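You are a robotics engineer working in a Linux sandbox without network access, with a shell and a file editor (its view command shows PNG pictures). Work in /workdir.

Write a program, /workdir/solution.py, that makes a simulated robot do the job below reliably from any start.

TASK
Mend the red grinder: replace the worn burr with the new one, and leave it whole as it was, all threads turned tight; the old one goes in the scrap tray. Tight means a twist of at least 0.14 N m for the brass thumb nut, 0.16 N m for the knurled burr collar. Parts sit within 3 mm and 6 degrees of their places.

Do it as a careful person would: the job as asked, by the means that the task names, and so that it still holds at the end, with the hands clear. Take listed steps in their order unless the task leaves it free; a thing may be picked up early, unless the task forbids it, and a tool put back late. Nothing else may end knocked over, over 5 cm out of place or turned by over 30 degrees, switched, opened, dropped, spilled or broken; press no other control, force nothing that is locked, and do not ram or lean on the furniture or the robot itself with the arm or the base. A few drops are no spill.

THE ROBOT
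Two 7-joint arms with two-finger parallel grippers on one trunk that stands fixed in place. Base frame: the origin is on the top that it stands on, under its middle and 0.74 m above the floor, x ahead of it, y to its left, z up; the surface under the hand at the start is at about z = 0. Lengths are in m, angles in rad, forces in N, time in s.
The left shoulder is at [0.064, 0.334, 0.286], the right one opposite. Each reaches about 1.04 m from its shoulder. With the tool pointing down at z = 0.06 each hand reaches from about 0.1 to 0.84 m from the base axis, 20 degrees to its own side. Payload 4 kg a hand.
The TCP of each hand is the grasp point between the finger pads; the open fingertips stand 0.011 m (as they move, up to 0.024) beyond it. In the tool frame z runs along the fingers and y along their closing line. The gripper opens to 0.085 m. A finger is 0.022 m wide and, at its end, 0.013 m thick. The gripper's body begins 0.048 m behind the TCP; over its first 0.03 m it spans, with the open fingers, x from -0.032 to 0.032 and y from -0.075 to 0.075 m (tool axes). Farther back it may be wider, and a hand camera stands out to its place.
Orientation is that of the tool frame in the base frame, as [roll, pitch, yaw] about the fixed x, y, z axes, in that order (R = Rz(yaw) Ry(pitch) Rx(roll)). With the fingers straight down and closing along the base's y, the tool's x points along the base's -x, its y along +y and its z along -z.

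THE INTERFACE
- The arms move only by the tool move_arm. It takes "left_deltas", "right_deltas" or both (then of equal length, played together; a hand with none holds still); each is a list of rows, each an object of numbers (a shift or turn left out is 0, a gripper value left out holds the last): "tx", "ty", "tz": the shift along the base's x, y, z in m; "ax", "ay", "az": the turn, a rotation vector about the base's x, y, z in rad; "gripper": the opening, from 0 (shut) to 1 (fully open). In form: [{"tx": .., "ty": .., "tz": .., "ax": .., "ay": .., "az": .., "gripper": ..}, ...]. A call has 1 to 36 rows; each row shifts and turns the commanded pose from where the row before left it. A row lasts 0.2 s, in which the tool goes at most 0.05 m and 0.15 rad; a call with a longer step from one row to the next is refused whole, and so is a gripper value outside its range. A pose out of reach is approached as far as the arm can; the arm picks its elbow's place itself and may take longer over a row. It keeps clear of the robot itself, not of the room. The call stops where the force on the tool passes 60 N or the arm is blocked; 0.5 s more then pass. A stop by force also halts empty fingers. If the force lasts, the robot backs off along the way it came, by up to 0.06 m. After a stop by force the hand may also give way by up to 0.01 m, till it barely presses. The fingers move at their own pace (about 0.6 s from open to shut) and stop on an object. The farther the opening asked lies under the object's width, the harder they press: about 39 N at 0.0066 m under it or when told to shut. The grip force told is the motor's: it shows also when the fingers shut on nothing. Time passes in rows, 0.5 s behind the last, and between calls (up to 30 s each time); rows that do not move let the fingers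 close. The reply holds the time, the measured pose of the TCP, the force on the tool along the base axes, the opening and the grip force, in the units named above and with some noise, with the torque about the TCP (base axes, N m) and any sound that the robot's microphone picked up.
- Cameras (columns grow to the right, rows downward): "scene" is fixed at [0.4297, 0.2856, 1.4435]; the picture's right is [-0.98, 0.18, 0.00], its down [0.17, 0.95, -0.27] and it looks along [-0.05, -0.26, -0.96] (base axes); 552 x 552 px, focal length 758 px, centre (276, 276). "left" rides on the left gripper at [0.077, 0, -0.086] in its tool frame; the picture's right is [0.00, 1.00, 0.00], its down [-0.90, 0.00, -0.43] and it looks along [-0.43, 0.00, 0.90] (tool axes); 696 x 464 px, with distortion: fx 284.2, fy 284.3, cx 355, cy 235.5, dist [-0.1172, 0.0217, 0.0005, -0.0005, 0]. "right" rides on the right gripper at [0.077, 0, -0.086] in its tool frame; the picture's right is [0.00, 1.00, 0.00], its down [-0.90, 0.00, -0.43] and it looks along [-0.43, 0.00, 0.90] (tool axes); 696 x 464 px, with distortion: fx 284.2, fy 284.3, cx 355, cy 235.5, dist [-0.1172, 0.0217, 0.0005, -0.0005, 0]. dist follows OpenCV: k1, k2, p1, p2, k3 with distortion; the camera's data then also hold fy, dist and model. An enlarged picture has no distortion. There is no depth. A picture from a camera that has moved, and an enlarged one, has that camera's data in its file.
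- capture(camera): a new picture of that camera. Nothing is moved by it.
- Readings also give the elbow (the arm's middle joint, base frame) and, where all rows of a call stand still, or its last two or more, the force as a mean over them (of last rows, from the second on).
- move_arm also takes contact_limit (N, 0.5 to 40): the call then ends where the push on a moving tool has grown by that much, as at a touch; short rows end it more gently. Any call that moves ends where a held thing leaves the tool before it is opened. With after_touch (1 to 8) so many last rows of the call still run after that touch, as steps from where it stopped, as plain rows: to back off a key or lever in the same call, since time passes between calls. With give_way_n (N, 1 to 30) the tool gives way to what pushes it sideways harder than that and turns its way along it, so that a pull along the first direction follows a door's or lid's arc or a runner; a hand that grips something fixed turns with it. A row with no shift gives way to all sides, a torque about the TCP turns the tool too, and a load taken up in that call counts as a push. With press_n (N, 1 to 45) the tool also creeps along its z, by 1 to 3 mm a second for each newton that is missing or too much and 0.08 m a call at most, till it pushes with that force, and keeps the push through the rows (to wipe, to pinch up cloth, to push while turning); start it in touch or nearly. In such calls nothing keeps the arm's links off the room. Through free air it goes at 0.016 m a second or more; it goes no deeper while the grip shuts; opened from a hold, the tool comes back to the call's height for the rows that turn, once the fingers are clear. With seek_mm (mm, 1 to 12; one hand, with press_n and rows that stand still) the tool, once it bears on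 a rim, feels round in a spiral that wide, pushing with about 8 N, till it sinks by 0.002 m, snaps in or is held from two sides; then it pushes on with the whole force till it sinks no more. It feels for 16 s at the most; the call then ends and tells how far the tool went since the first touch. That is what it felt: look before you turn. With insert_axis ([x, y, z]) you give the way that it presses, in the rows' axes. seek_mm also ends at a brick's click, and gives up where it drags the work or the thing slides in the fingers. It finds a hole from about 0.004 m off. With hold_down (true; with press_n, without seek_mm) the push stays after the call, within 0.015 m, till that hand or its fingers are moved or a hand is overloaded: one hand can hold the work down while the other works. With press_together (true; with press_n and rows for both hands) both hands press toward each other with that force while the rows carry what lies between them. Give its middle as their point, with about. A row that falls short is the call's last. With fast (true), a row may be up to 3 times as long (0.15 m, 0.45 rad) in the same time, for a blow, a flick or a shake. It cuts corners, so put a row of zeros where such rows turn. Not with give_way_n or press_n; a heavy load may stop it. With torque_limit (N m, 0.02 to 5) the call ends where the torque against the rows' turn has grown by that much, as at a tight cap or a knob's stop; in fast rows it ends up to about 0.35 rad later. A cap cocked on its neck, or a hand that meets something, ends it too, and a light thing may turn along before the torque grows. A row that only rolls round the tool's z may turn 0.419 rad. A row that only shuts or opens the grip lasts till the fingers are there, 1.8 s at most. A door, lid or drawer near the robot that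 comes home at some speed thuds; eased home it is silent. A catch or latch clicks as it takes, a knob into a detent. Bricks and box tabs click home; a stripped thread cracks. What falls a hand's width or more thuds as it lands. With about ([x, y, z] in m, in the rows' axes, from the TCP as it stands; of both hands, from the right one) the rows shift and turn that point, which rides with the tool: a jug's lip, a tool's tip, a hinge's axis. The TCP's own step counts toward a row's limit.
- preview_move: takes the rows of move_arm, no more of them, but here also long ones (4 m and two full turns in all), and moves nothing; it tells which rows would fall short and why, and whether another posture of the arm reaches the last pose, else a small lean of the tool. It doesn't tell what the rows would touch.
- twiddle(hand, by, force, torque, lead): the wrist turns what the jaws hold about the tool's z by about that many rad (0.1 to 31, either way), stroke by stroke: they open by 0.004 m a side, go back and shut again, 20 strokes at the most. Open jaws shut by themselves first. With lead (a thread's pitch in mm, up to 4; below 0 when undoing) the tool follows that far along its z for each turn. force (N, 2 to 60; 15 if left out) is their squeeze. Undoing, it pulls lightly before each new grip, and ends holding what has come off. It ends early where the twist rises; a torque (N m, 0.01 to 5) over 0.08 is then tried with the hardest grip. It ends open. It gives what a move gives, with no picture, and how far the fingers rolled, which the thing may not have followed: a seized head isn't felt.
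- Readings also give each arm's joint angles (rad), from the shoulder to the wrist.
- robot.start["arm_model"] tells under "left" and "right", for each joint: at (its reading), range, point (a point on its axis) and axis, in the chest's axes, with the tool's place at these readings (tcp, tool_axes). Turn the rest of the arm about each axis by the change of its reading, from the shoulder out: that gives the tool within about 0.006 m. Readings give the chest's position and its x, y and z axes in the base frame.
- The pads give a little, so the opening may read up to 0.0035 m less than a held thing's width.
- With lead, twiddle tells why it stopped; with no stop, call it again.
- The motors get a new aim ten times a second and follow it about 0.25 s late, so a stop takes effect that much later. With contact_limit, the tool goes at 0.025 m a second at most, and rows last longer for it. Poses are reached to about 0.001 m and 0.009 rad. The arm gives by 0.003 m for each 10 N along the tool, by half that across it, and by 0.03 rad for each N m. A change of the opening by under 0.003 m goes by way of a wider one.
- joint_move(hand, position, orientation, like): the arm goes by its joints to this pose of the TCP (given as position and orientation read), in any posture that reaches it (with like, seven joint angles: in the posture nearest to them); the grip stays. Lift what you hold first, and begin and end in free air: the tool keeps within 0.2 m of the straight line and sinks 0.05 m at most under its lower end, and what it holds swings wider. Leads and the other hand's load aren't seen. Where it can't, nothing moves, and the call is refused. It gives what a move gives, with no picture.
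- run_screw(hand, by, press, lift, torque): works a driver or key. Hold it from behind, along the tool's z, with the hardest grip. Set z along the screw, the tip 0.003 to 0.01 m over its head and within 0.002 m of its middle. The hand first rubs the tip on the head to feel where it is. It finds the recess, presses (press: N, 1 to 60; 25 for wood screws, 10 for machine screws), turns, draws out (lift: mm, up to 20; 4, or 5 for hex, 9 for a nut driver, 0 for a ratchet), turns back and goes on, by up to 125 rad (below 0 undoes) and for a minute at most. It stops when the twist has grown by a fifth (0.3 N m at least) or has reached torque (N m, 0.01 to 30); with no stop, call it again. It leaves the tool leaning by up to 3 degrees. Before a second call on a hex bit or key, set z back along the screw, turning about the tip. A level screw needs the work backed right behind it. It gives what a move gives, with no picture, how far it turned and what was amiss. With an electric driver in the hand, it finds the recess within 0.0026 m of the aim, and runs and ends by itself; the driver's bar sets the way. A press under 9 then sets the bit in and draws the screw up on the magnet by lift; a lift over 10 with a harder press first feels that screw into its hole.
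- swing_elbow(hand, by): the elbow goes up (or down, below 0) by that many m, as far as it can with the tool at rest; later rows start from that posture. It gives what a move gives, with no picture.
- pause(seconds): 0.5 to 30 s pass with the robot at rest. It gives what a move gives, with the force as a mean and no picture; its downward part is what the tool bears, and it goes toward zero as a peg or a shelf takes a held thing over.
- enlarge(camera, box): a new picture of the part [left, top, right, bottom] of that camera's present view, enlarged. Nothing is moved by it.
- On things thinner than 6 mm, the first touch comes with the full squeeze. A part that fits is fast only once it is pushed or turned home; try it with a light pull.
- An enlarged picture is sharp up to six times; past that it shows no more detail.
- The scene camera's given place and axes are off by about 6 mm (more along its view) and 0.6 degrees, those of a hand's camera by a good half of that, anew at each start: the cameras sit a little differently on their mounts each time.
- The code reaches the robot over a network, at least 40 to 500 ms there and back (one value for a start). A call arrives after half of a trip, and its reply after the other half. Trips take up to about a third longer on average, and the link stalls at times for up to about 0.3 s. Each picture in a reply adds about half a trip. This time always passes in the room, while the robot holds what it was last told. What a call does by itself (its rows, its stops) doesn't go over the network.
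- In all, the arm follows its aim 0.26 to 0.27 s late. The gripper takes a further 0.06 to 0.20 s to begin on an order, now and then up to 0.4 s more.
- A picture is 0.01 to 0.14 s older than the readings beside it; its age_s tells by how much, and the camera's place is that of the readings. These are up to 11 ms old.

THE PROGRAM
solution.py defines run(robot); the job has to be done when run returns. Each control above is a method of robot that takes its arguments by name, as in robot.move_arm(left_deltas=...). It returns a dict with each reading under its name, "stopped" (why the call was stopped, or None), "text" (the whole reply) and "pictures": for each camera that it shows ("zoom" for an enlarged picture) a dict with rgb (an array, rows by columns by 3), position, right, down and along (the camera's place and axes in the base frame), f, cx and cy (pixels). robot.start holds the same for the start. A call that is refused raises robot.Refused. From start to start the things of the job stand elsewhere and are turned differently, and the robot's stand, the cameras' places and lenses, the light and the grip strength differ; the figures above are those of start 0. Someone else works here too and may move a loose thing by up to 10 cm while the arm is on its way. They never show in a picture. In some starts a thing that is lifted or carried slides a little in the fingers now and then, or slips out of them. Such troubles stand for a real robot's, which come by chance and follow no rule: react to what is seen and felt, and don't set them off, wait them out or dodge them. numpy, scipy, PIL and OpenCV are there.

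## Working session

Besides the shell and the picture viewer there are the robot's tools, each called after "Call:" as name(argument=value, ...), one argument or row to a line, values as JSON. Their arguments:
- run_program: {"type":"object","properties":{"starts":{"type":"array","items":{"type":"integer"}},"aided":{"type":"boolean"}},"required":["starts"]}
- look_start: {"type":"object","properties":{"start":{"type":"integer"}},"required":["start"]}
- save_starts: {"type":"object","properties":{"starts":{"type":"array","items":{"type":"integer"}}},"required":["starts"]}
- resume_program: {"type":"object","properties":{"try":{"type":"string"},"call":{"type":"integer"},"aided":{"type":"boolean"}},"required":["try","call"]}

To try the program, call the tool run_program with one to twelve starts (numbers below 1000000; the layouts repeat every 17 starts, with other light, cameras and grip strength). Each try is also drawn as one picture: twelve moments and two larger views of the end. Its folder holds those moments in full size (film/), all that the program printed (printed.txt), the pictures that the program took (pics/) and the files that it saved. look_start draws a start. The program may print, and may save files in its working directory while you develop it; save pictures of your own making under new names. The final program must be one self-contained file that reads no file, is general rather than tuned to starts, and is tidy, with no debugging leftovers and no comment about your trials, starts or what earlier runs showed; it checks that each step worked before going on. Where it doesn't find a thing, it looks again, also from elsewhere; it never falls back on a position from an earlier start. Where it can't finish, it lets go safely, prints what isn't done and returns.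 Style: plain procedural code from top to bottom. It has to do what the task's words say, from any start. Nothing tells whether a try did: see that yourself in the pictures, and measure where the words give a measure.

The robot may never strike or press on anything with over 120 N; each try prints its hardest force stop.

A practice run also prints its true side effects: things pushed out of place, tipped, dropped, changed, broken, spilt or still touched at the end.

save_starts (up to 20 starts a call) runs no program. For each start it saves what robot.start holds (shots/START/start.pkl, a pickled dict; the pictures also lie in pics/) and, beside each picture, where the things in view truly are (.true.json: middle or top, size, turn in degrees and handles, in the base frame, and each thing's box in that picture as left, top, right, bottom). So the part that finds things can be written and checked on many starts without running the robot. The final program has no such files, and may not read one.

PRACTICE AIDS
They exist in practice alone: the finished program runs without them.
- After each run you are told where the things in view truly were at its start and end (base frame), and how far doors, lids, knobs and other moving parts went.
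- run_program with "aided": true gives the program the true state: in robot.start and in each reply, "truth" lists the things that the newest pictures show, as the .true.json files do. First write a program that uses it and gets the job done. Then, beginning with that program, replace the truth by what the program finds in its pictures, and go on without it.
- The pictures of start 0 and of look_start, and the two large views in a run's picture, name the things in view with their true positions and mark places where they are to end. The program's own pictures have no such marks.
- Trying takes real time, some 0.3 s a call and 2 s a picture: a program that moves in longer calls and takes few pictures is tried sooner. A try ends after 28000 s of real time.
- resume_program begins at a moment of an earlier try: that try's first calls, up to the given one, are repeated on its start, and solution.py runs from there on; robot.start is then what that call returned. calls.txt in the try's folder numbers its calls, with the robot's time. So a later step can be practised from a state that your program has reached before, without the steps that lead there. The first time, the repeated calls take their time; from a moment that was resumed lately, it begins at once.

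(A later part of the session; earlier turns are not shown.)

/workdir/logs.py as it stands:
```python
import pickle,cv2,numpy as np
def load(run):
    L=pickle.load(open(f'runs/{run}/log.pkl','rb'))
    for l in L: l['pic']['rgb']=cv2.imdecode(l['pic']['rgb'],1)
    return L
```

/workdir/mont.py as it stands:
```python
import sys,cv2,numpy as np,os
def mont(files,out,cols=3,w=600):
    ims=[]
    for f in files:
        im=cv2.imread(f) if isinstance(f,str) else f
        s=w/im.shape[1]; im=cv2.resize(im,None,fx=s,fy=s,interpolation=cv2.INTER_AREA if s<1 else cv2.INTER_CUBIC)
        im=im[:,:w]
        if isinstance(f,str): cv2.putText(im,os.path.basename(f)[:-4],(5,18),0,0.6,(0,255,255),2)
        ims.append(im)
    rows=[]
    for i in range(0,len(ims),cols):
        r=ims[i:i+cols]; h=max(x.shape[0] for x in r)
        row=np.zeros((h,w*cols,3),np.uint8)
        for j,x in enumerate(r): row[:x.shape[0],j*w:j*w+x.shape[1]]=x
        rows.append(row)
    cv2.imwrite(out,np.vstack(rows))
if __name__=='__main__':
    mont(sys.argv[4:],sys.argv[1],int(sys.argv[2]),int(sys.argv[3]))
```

View /workdir/v/a.png

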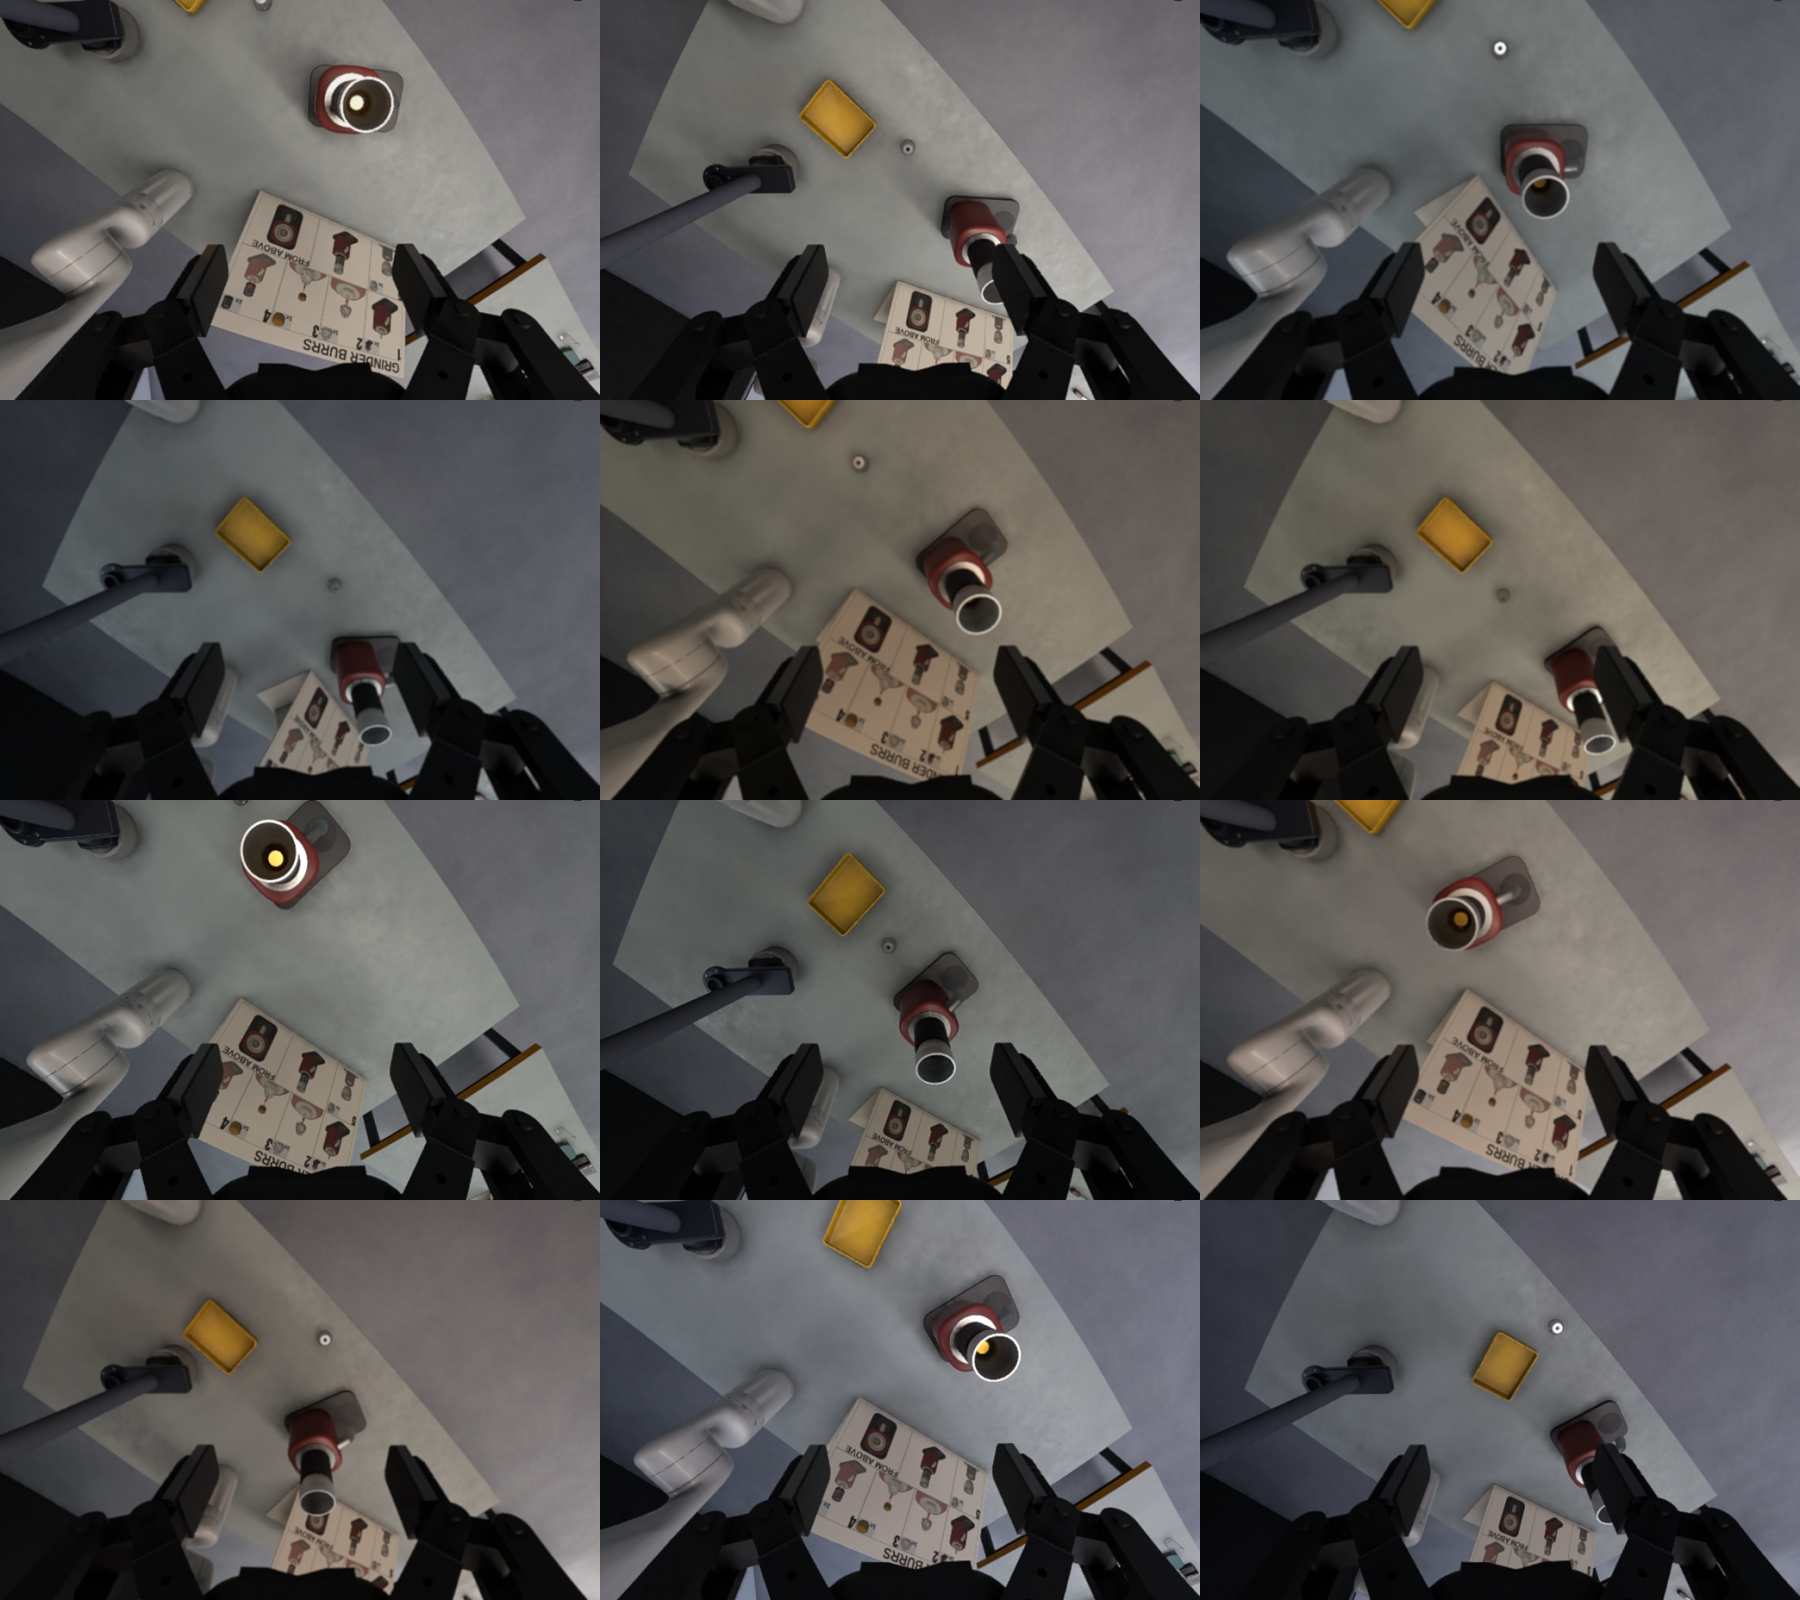

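```bash
cd /workdir && cat > t1.py <<'E'
from logs import load
from mont import mont
ims=[]
for s in (0,3,5,6,7,10):
    L=load(f'011_start{s}')
    ims+=[L[i]['pic']['rgb'][:,:,::-1].copy() for i in (3,5,7,9,10)]
mont(ims,'v/a.png',5,390)
ims=[]
for s in (0,3,5,6,7,8):
    L=load(f'011_start{s}')
    ims+=[L[i]['pic']['rgb'][:,:,::-1].copy() for i in (13,17,18,20,21)]
mont(ims,'v/b.png',5,390)
E
python3 t1.py
```

```text
(no output)
```

View /workdir/v/a.png

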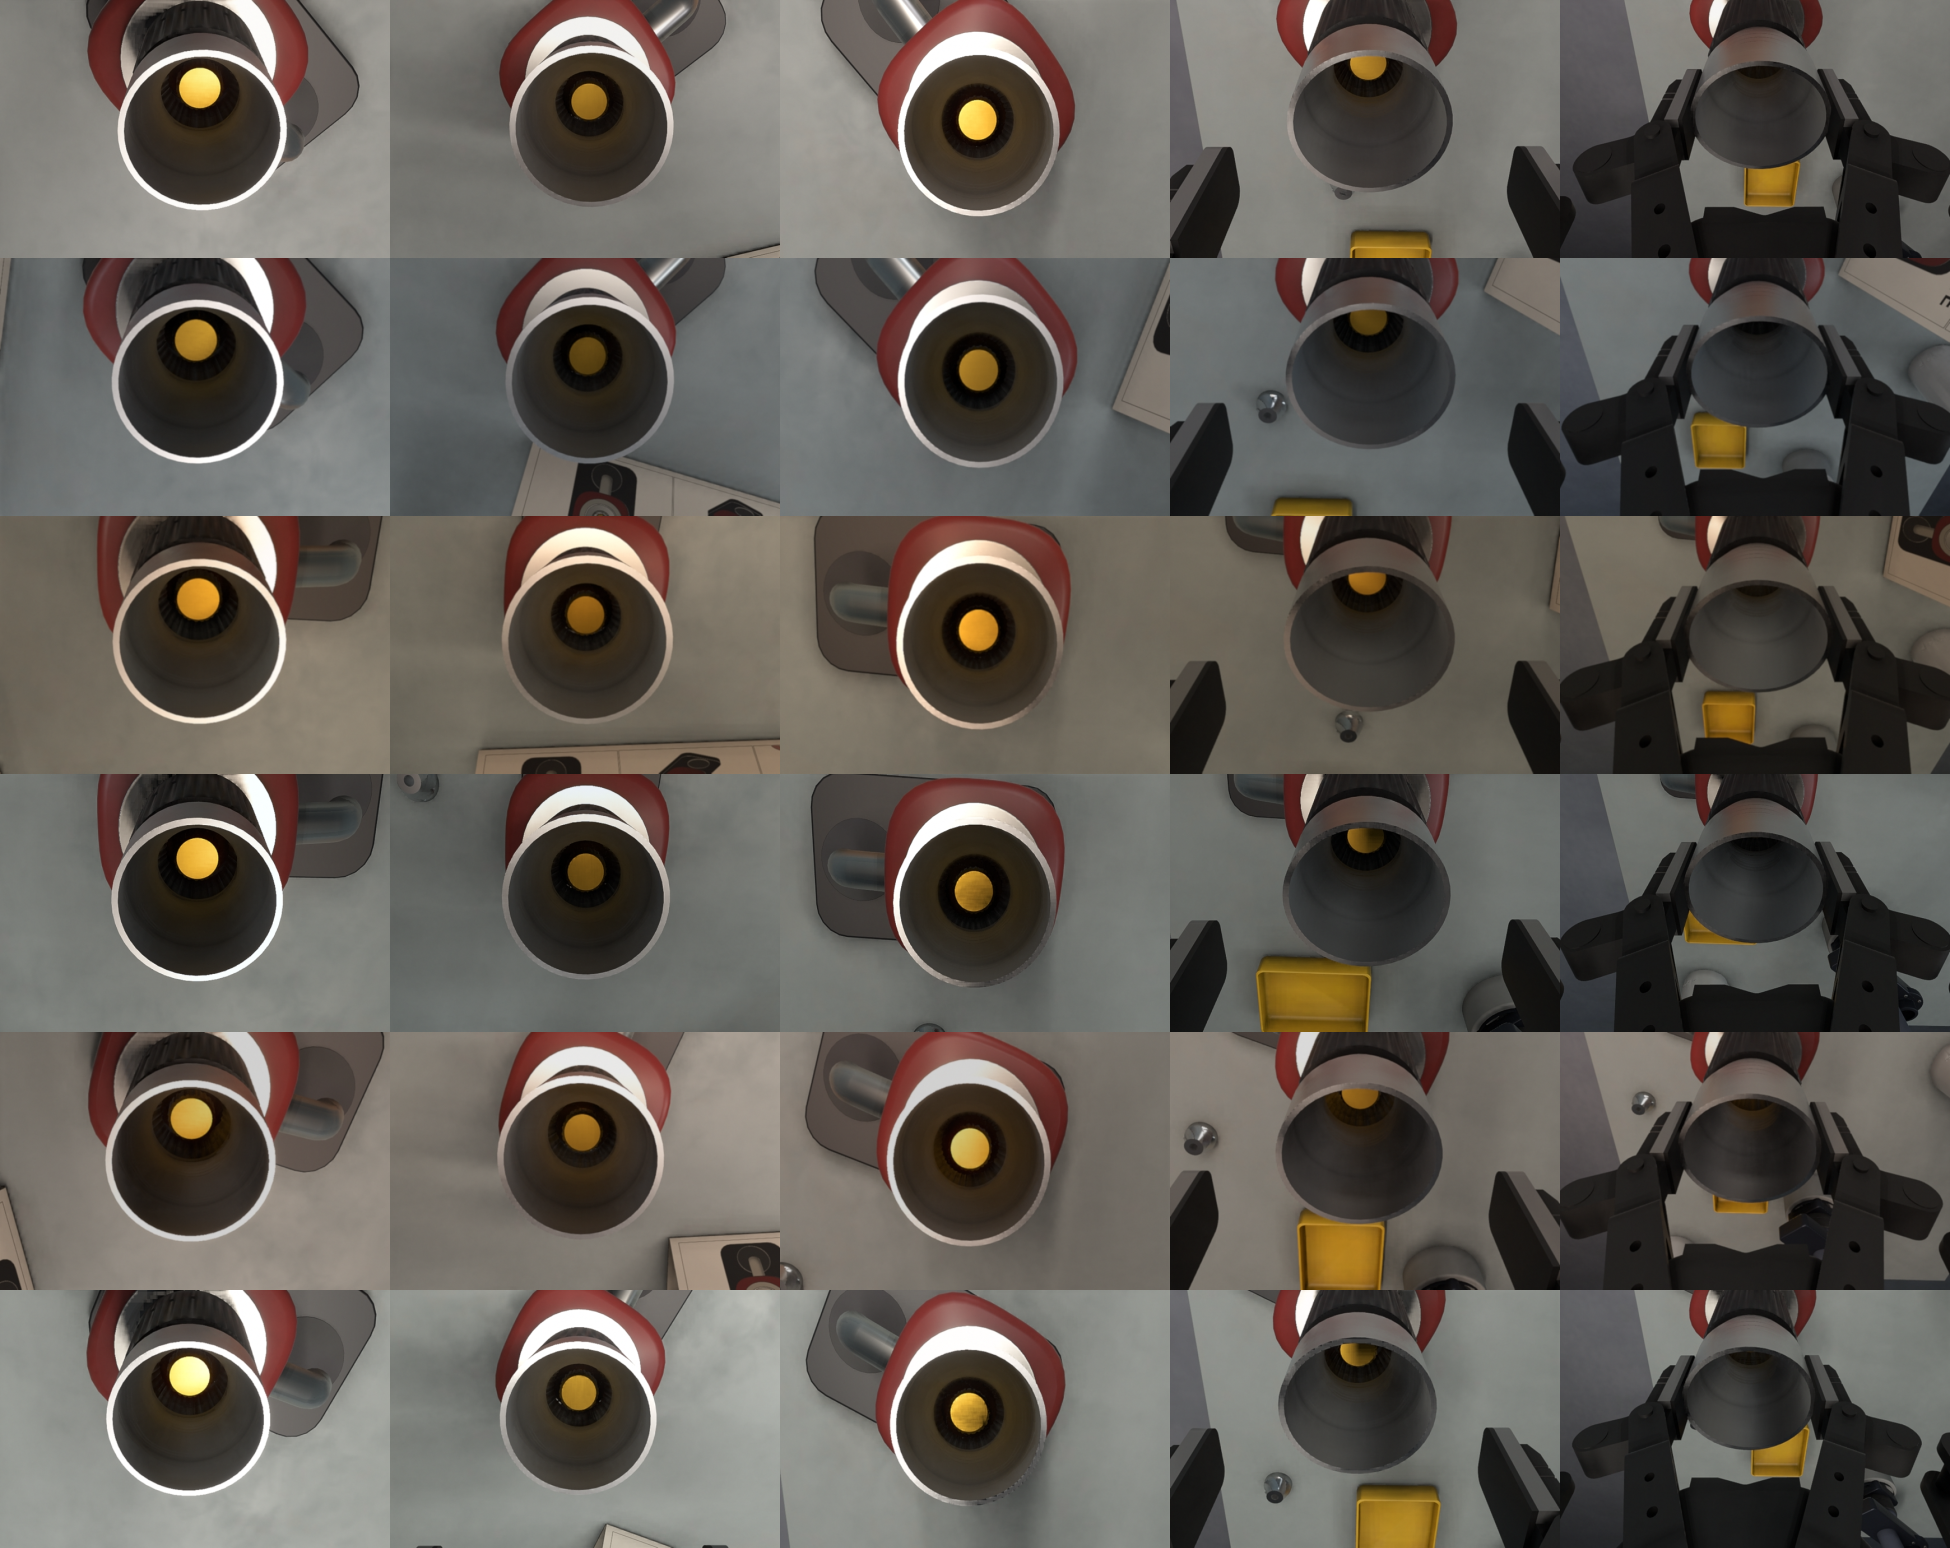

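View /workdir/v/b.png

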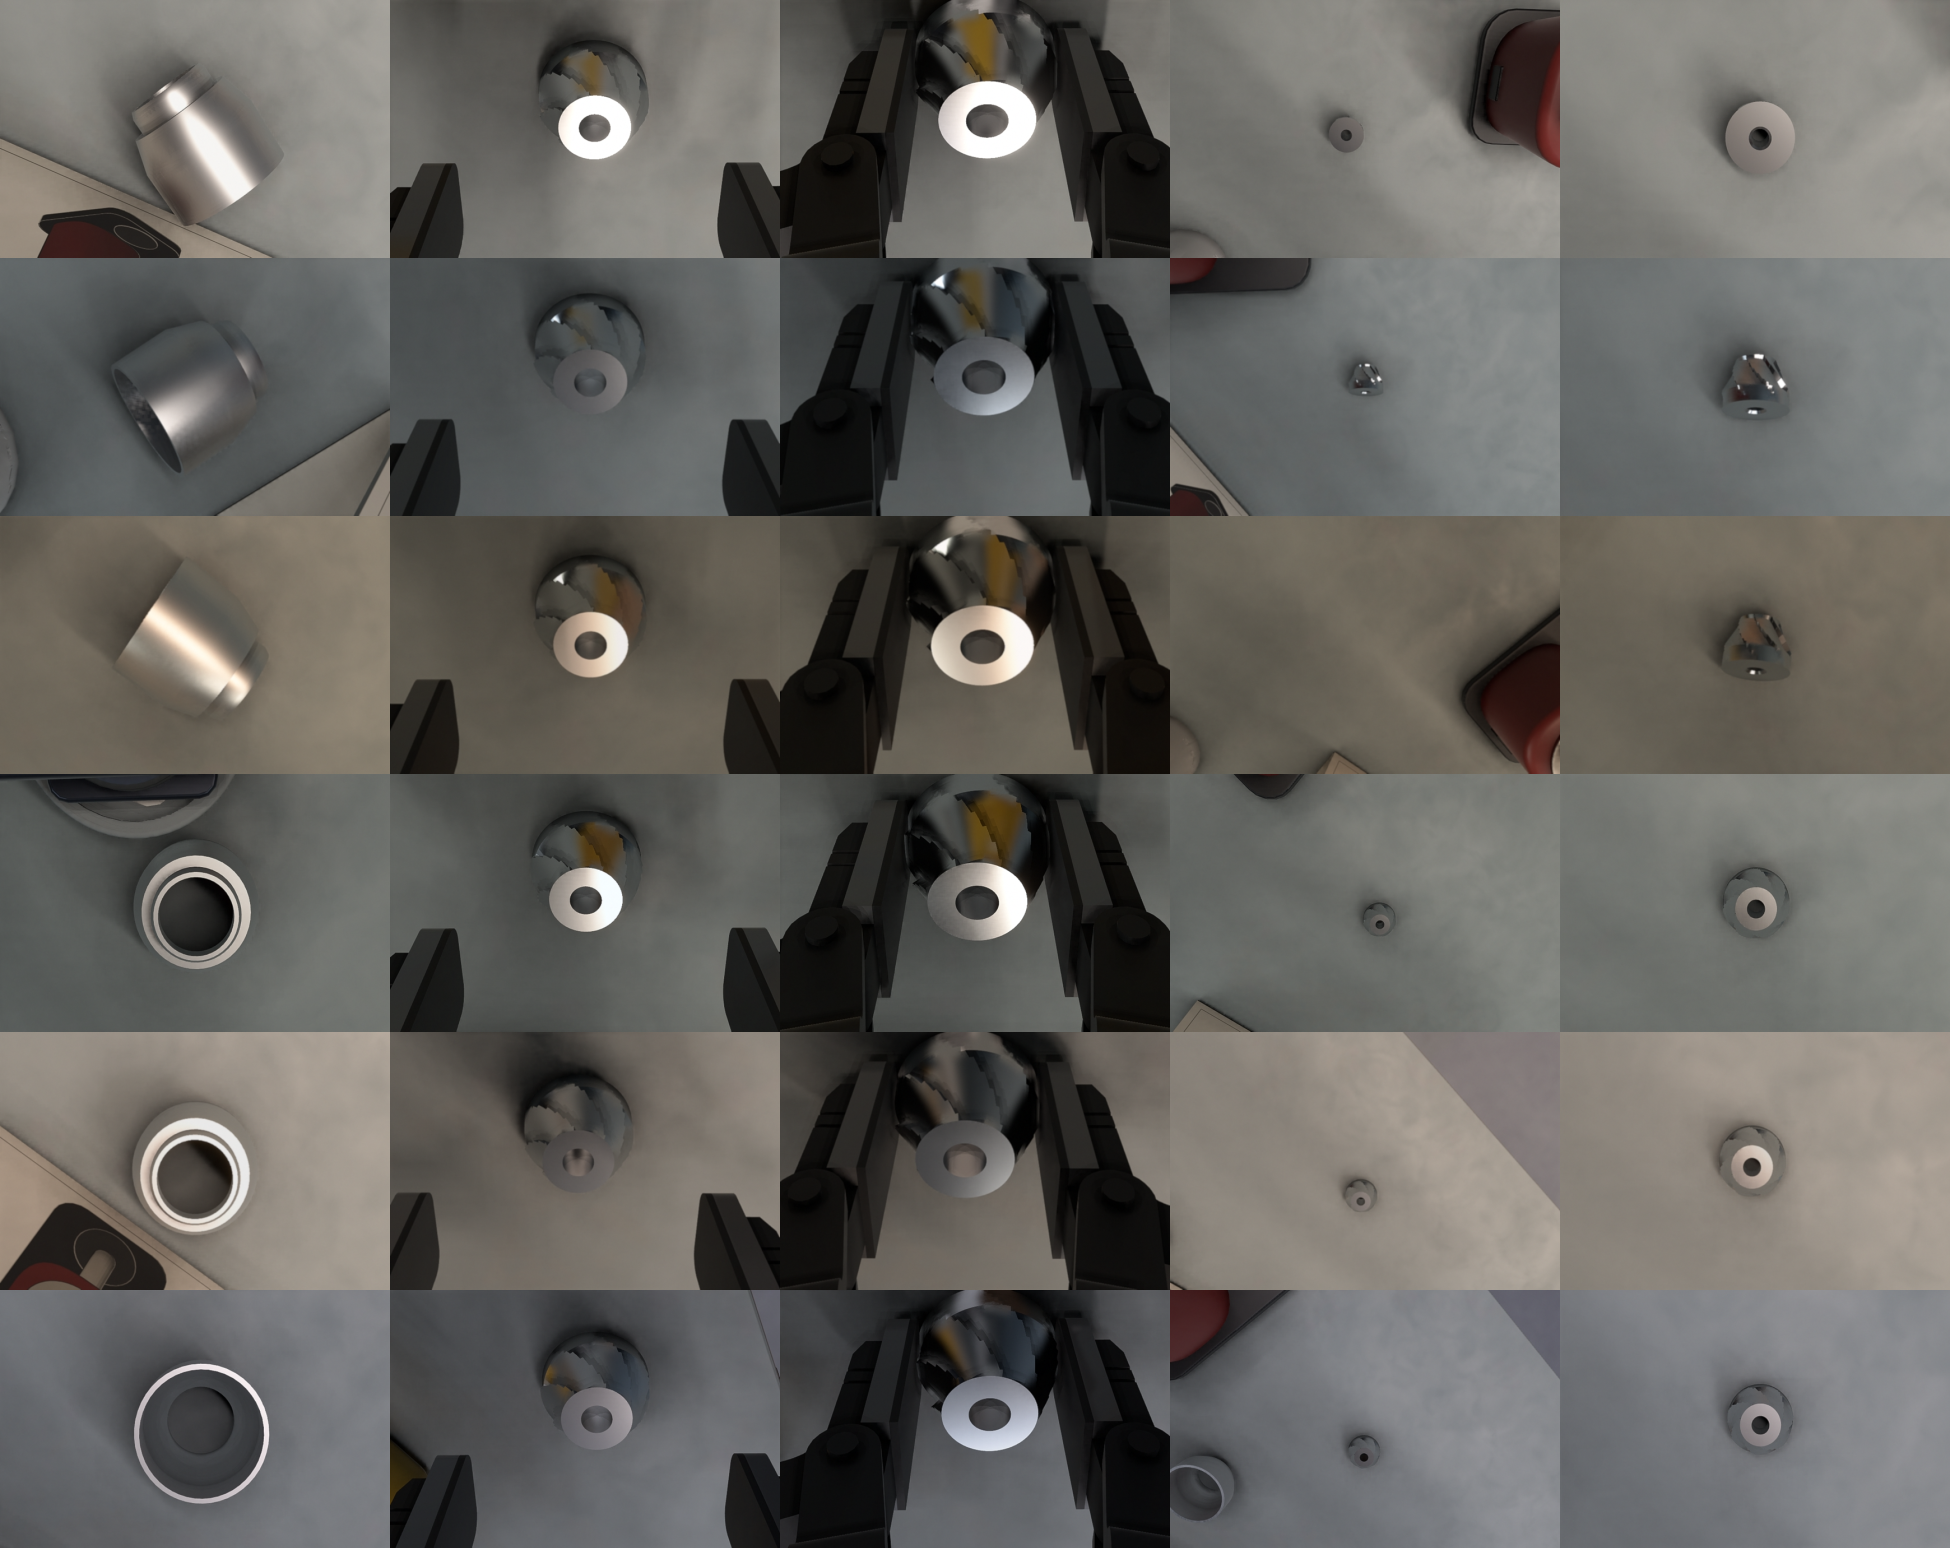

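```bash
cd /workdir && cat > t1.py <<'E'
from logs import load
from mont import mont
import cv2,numpy as np
L=load('009_start4')
ims=[]
for i,l in enumerate(L):
    if l['pic']['rgb'].shape[0]!=464 and i>10:
        im=l['pic']['rgb'][:,:,::-1].copy(); cv2.putText(im,f"{i} {l['tag']} {l['at'][2]:.3f}",(5,35),0,1.1,(0,255,255),2); ims.append(im)
print(len(ims))
mont(ims,'v/a.png',6,330)
for i in (2,3): print({k:v for k,v in L[i]['pic'].items() if k!='rgb'})
E
python3 t1.py
```

```text
29
{'position': array([ 0.4435, -0.1107,  0.4676]), 'right': array([0.7161, 0.6979, 0.003 ]), 'down': array([ 0.6281, -0.6464,  0.4331]), 'along': array([ 0.3043, -0.3082, -0.9013]), 'f': 284.2, 'cx': 355.0, 'cy': 235.5, 'fy': 284.3, 'dist': array([-0.1172,  0.0217,  0.0005, -0.0005,  0.    ]), 'model': 'radial', 'age_s': 0.034}
{'position': array([ 0.4435, -0.1107,  0.4675]), 'right': array([0.7161, 0.698 , 0.0029]), 'down': array([ 0.6282, -0.6464,  0.4331]), 'along': array([ 0.3042, -0.3083, -0.9013]), 'f': 1160.9, 'cx': 339.4, 'cy': 363.2, 'age_s': 0.025}
```

View /workdir/v/a.png

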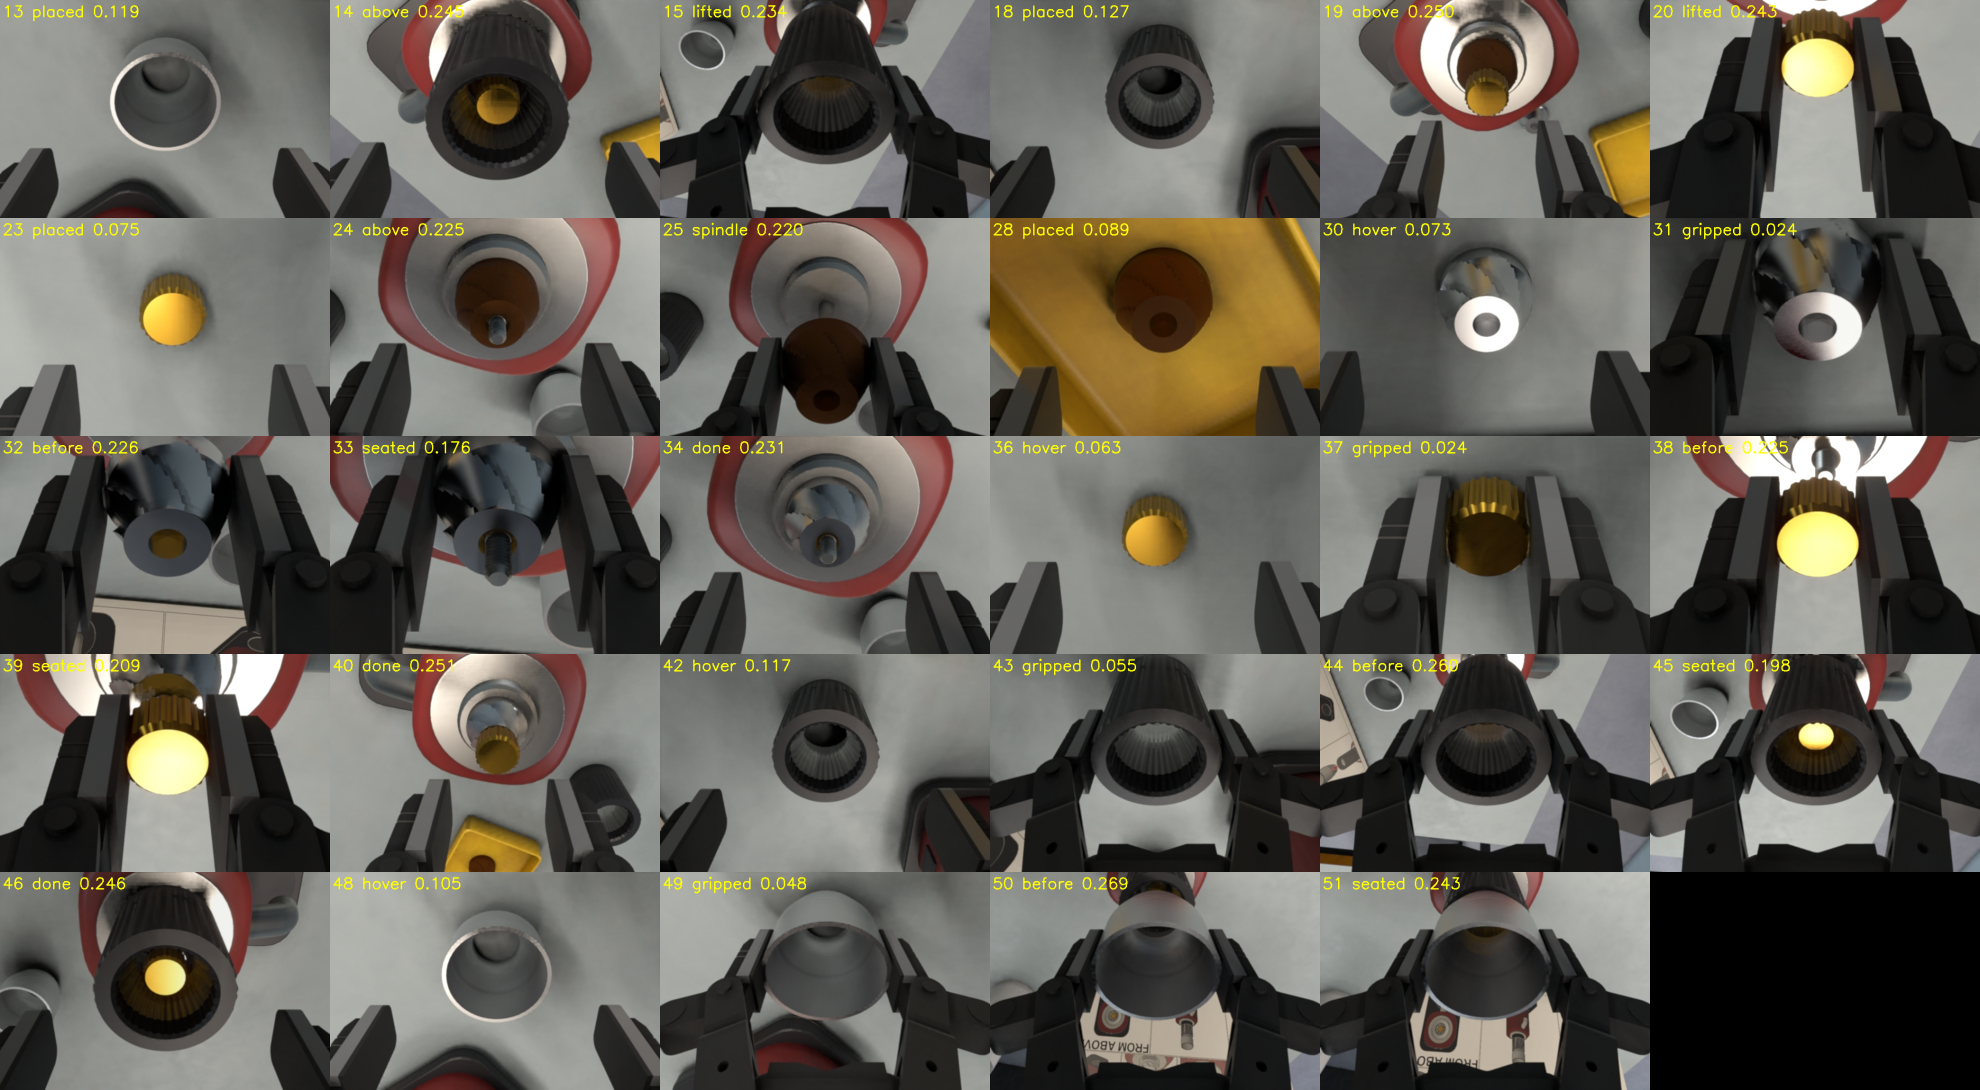

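```bash
cd /workdir && cat > vis.py <<'E'
import numpy as np, cv2
from scipy.optimize import least_squares
from scipy.spatial.transform import Rotation
UP=np.array([0.,0,1])
def solid(profile,rims):
    profile=np.array(profile,float)
    inside=np.zeros((800,280),np.uint8)
    cv2.fillPoly(inside,[np.round(profile*4).astype(np.int32)],1)
    return dict(profile=profile/1000,rims=rims,inside=cv2.erode(inside,np.ones((5,5),np.uint8))>0)
SOLIDS=dict(
 funnel=solid([(19,0),(21,0),(21,11),(26,11),(30,29),(30,56),(28,56),(28,29),(17,11),(17,0)],[0,1,3,5,6]),
 collar=solid([(23,0),(30,0),(30,66),(22,66),(22,50),(14,36),(23,12)],[0,1,2,3]),
 nut=solid([(3,0),(10.3,0),(10.3,15),(0,15),(0,12),(3,12)],[0,1,2]),
 burr=solid([(4.3,0),(17,0),(17,6.5),(10,24),(4.3,24)],[0,1,3,4]),
 plate=solid([(0,130),(44,130),(44,140),(23,140),(23,152),(4,152),(4,176),(3,176),(3,186),(0,186)],[2,3,4]),
)
def project(pic,points):
    q=(points-pic['eye'])@pic['axes']
    xy=q[...,:2]/np.maximum(q[...,2:],1e-3)
    if 'dist' in pic:
        r2=np.minimum((xy**2).sum(-1,keepdims=True),9)
        xy=xy*(1+pic['dist'][0]*r2+pic['dist'][1]*r2**2)
    return xy*pic['f']+[pic['cx'],pic['cy']]
def mounted(pic,mount):
    axes=np.column_stack([pic['right'],pic['down'],pic['along']])
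    return dict(pic,eye=pic['position']+axes@mount[:3],axes=axes@Rotation.from_rotvec(mount[3:]).as_matrix())
def unit(v): return v/np.maximum(np.linalg.norm(v,axis=-1,keepdims=True),1e-9)
def hidden(points,eye,bodies):
    rays=points[:,None]+unit(eye-points)[:,None]*(0.001*1.12**np.arange(42))[:,None]
    out=np.zeros(len(points),bool)
    for name,foot,axis in bodies:
        h=(rays-foot)@axis
        r=np.linalg.norm(rays-foot-h[...,None]*axis,axis=-1)
        out|=(SOLIDS[name]['inside'][np.clip(h*4000+0.5,0,799).astype(int),np.clip(r*4000+0.5,0,279).astype(int)]&(h>0)).any(1)
    return out
def outline(body,eye,others=(),step=0.002):
    name,foot,axis=body
    profile=SOLIDS[name]['profile']
    height=(eye-foot)@axis
    side=eye-foot-height*axis
    e1=unit(side); e2=np.cross(axis,e1)
    points,tangents=[],[]
    for r,h in profile[SOLIDS[name]['rims']]:
        a=np.linspace(0,2*np.pi,max(20,int(2*np.pi*r/step)),endpoint=False)[:,None]
        points.append(foot+h*axis+r*(np.cos(a)*e1+np.sin(a)*e2)); tangents.append(np.cos(a)*e2-np.sin(a)*e1)
    for (r0,h0),(r1,h1) in zip(profile,profile[1:]):
        if h1-h0<0.004: continue
        c=(r0+(r1-r0)/(h1-h0)*(height-h0))/np.linalg.norm(side)
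        if abs(c)>=1: continue
        for s in (-1,1):
            e=c*e1+s*np.sqrt(1-c*c)*e2
            a,b=foot+h0*axis+r0*e,foot+h1*axis+r1*e
            t=(np.arange(int((h1-h0)/step))+0.5)[:,None]/int((h1-h0)/step)
            points.append(a+t*(b-a)); tangents.append(unit(b-a)+0*t)
    points,tangents=np.vstack(points),np.vstack(tangents)
    seen=~hidden(points,eye,[body,*others])
    return points[seen],tangents[seen]
def normals(pic,points,tangents):
    uv=project(pic,points)
    t=unit(project(pic,points+1e-4*tangents)-uv)
    return uv,t[:,::-1]*[1,-1]
def sample(image,uv):
    uv=uv.astype(np.float32)
    return cv2.remap(image,uv[...,0],uv[...,1],cv2.INTER_LINEAR)
def slopes(pic,blur):
    image=cv2.GaussianBlur(pic['rgb'].astype(np.float32),(0,0),blur)
    return cv2.Sobel(image,-1,1,0,scale=0.125),cv2.Sobel(image,-1,0,1,scale=0.125)
def prepare(pic,blur=1.3):
    gx,gy=slopes(pic,blur)
    size=np.sqrt(gx**2+gy**2).max(2)
    floor=max(2.2*np.median(size),0.35)
    edge=cv2.Canny((gx*100).astype(np.int16),(gy*100).astype(np.int16),100*floor,160*floor,L2gradient=True)>0
    way=np.dstack([(gx*gx-gy*gy).sum(2),(2*gx*gy).sum(2)])
    return dict(pic,gx=gx,gy=gy,floor=floor,ways=(unit(way)*edge[...,None]).astype(np.float32))
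def spread(pic,point,tolerance):
    sigma=max(1.0,tolerance*pic['f']/((point-pic['eye'])@pic['axes'][:,2]))
    field=cv2.GaussianBlur(pic['ways'],(0,0),sigma)*(2.5*sigma)
    return (field/np.maximum(np.linalg.norm(field,axis=2,keepdims=True),1)).astype(np.float32)
def support(pic,field,points,tangents,shifts):
    _,n=normals(pic,points,tangents)
    way=np.column_stack([n[:,0]**2-n[:,1]**2,2*n[:,0]*n[:,1]])
    return (sample(field,project(pic,points+shifts[:,None]))*way).sum(2).mean(1)
def trace(pic,points,tangents,reach):
    uv,n=normals(pic,points,tangents)
    reach=max(2.5,reach*pic['f']/((points.mean(0)-pic['eye'])@pic['axes'][:,2]))
    steps=np.linspace(-reach,reach,41)
    line=uv[:,None]+n[:,None]*steps[:,None]
    gx,gy=sample(pic['gx'],line),sample(pic['gy'],line)
    across=np.linalg.norm(gx*n[:,:1,None]+gy*n[:,1:,None],axis=2)
    along=np.linalg.norm(gy*n[:,:1,None]-gx*n[:,1:,None],axis=2)
    peak=(across>=np.roll(across,1,1))&(across>=np.roll(across,-1,1))&(across>1.5*pic['floor'])&(across>2*along)
    peak[:,[0,-1]]=False
    merit=peak*np.sqrt(across)*np.exp(-1.5*(steps/reach)**2)
    found=merit.max(1)>0
    return points[found],(uv+n*steps[merit.argmax(1)][:,None])[found],n[found]
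def grid(reach,step,heights=(0,)):
    a=np.arange(-round(reach/step),round(reach/step)+1)*step
    return np.array([(x,y,z) for x in a for y in a if x*x+y*y<=reach*reach*1.05 for z in heights])
def draw(pic,points,colour=(0,255,0),im=None):
    im=pic['rgb'][:,:,::-1].copy() if im is None else im
    for u,v in project(pic,points): cv2.circle(im,(int(u*16),int(v*16)),20,colour,-1,16,4)
    return im
E
cat > t2.py <<'E'
from vis import *
from logs import load
from mont import mont
import time,pickle
def calibrate(pics,g):
    sets=[]
    mount=np.zeros(6); x=np.r_[np.zeros(6),g,g]
    cur=[None]*len(pics)
    for rnd,reach in enumerate((0.0012,0.001,0.0006)):
        sets=[]
        for i,p in enumerate(pics):
            q=mounted(p,x[:6])
            bodies=[('funnel',np.r_[x[6:8],0.195],UP),('nut',np.r_[x[8:10],0.176],UP)]
            for k,(b,top) in enumerate(zip(bodies,(0.25,0.19))):
                P,T=outline(b,q['eye'],bodies); m=P[:,2]>top; P,T=P[m],T[m]
                if len(P)<12: continue
                s=np.zeros(3)
                if rnd==0:
                    sh=grid(0.01,0.001,np.arange(-0.006,0.0061,0.002)); sc=support(q,spread(q,P[0],0.0006),P,T,sh); s=sh[sc.argmax()]
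                    #print(i,k,s,sc.max())
                P2,uv,n=trace(q,P+s,T,reach)
                sets.append((p,k,P2-s-np.r_[x[6+2*k:8+2*k],0],uv,n))
        def res(x):
            out=[x[:3]/0.003*0.5,x[3:6]/0.006*0.5]
            for p,k,P,uv,n in sets:
                q=mounted(p,x[:6]); out.append(((project(q,P+np.r_[x[6+2*k:8+2*k],0])-uv)*n).sum(1)*0.3)
            return np.concatenate(out)
        r=least_squares(res,x,loss='soft_l1',f_scale=0.3,x_scale=0.001); x=r.x
    return x,np.median(np.abs(r.fun))/0.3,sets
M={}
for run in ['009_start4','009_start2','009_start12']+[f'011_start{s}' for s in (0,3,5,6,7,8,9,10,11,13,14,15)]:
    L=load(run); t=time.time()
    pics=[prepare(l['pic']) for l in L if l['tag']=='cal' and 'dist' not in l['pic']]
    g=np.array(L[3]['truth']['brass thumb nut']['centre'][:2])
    x,e,sets=calibrate(pics,g+0.002)
    print(run,np.round(x[:6]*1000,1),np.round((x[6:]-np.r_[g,g])*1000,2),'res %.2f'%e,'%.1fs'%(time.time()-t))
    M[run]=x
    if run=='011_start5':
        ims=[]
        for p in pics:
            q=mounted(p,x[:6]); bodies=[('funnel',np.r_[x[6:8],0.195],UP),('nut',np.r_[x[8:10],0.176],UP),('collar',np.r_[x[8:10],0.14],UP),('plate',np.r_[x[8:10],0],UP)]
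            ims.append(draw(q,np.vstack([outline(b,q['eye'],bodies)[0] for b in bodies])))
        mont(ims,'v/a.png',2,800)
pickle.dump(M,open('mounts.pkl','wb'))
E
python3 t2.py
```

```text
009_start4 [-0.8  0.4  6.1 -4.8  0.6  2.1] [ 1.12  0.14  0.62 -1.06] res 0.91 1.1s
009_start2 [-2.7 -1.3 -0.5 -3.3 -0.8  3.9] [-1.56  0.27 -2.19  1.37] res 0.67 1.0s
009_start12 [ 0.1  1.8  0.4 -8.   7.1 -2.3] [-0.4  -0.64 -0.72  0.53] res 0.66 0.9s
011_start0 [-2.7  0.4 -2.2  5.8  3.2  0.6] [ 0.19 -0.26  1.18  0.81] res 0.69 0.9s
011_start3 [-1.8  0.6  1.4 -1.9  3.3 -2.9] [ 0.43 -0.72  0.95  0.59] res 0.75 0.9s
011_start5 [-1.7 -0.2  3.1  0.7  3.   3. ] [-0.66 -0.55  0.65  0.13] res 0.80 1.0s
011_start6 [-0.1  0.4  0.7  2.2  0.   1.6] [0.33 0.95 1.09 2.13] res 0.70 0.9s
011_start7 [ 2.  -0.6 -0.6  1.3  0.  -3.4] [ 0.05 -0.57  1.04  0.24] res 0.74 1.0s
011_start8 [-2.  -1.  -3.5 -3.  -3.6  8.1] [-0.68 -0.08 -0.07  1.27] res 0.69 0.9s
011_start9 [-1.7 -2.6 -1.2 -1.8 -0.7 -0.5] [-0.89 -0.63  0.44 -0.17] res 0.73 0.9s
011_start10 [ 3.1  1.1 -9.8  3.2 -1.1  5.4] [-0.22 -1.03 -0.76  0.32] res 0.70 0.9s
011_start11 [ 4.3  3.3  2.   1.5  6.6 -5.2] [-0.08  0.61  0.96  1.41] res 0.62 0.9s
011_start13 [-1.4  2.2  3.6  0.1  9.8  6.3] [-0.49  0.27  0.37  1.36] res 0.66 0.9s
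011_start14 [ 2.2  3.   3.2 -1.9  3.   0.8] [-0.1  -0.94  0.77 -0.02] res 0.73 1.2s
011_start15 [ 3.  -1.3  1.1 -5.  -4.4 -1.9] [0.45 1.37 1.48 2.44] res 0.72 1.1s
```

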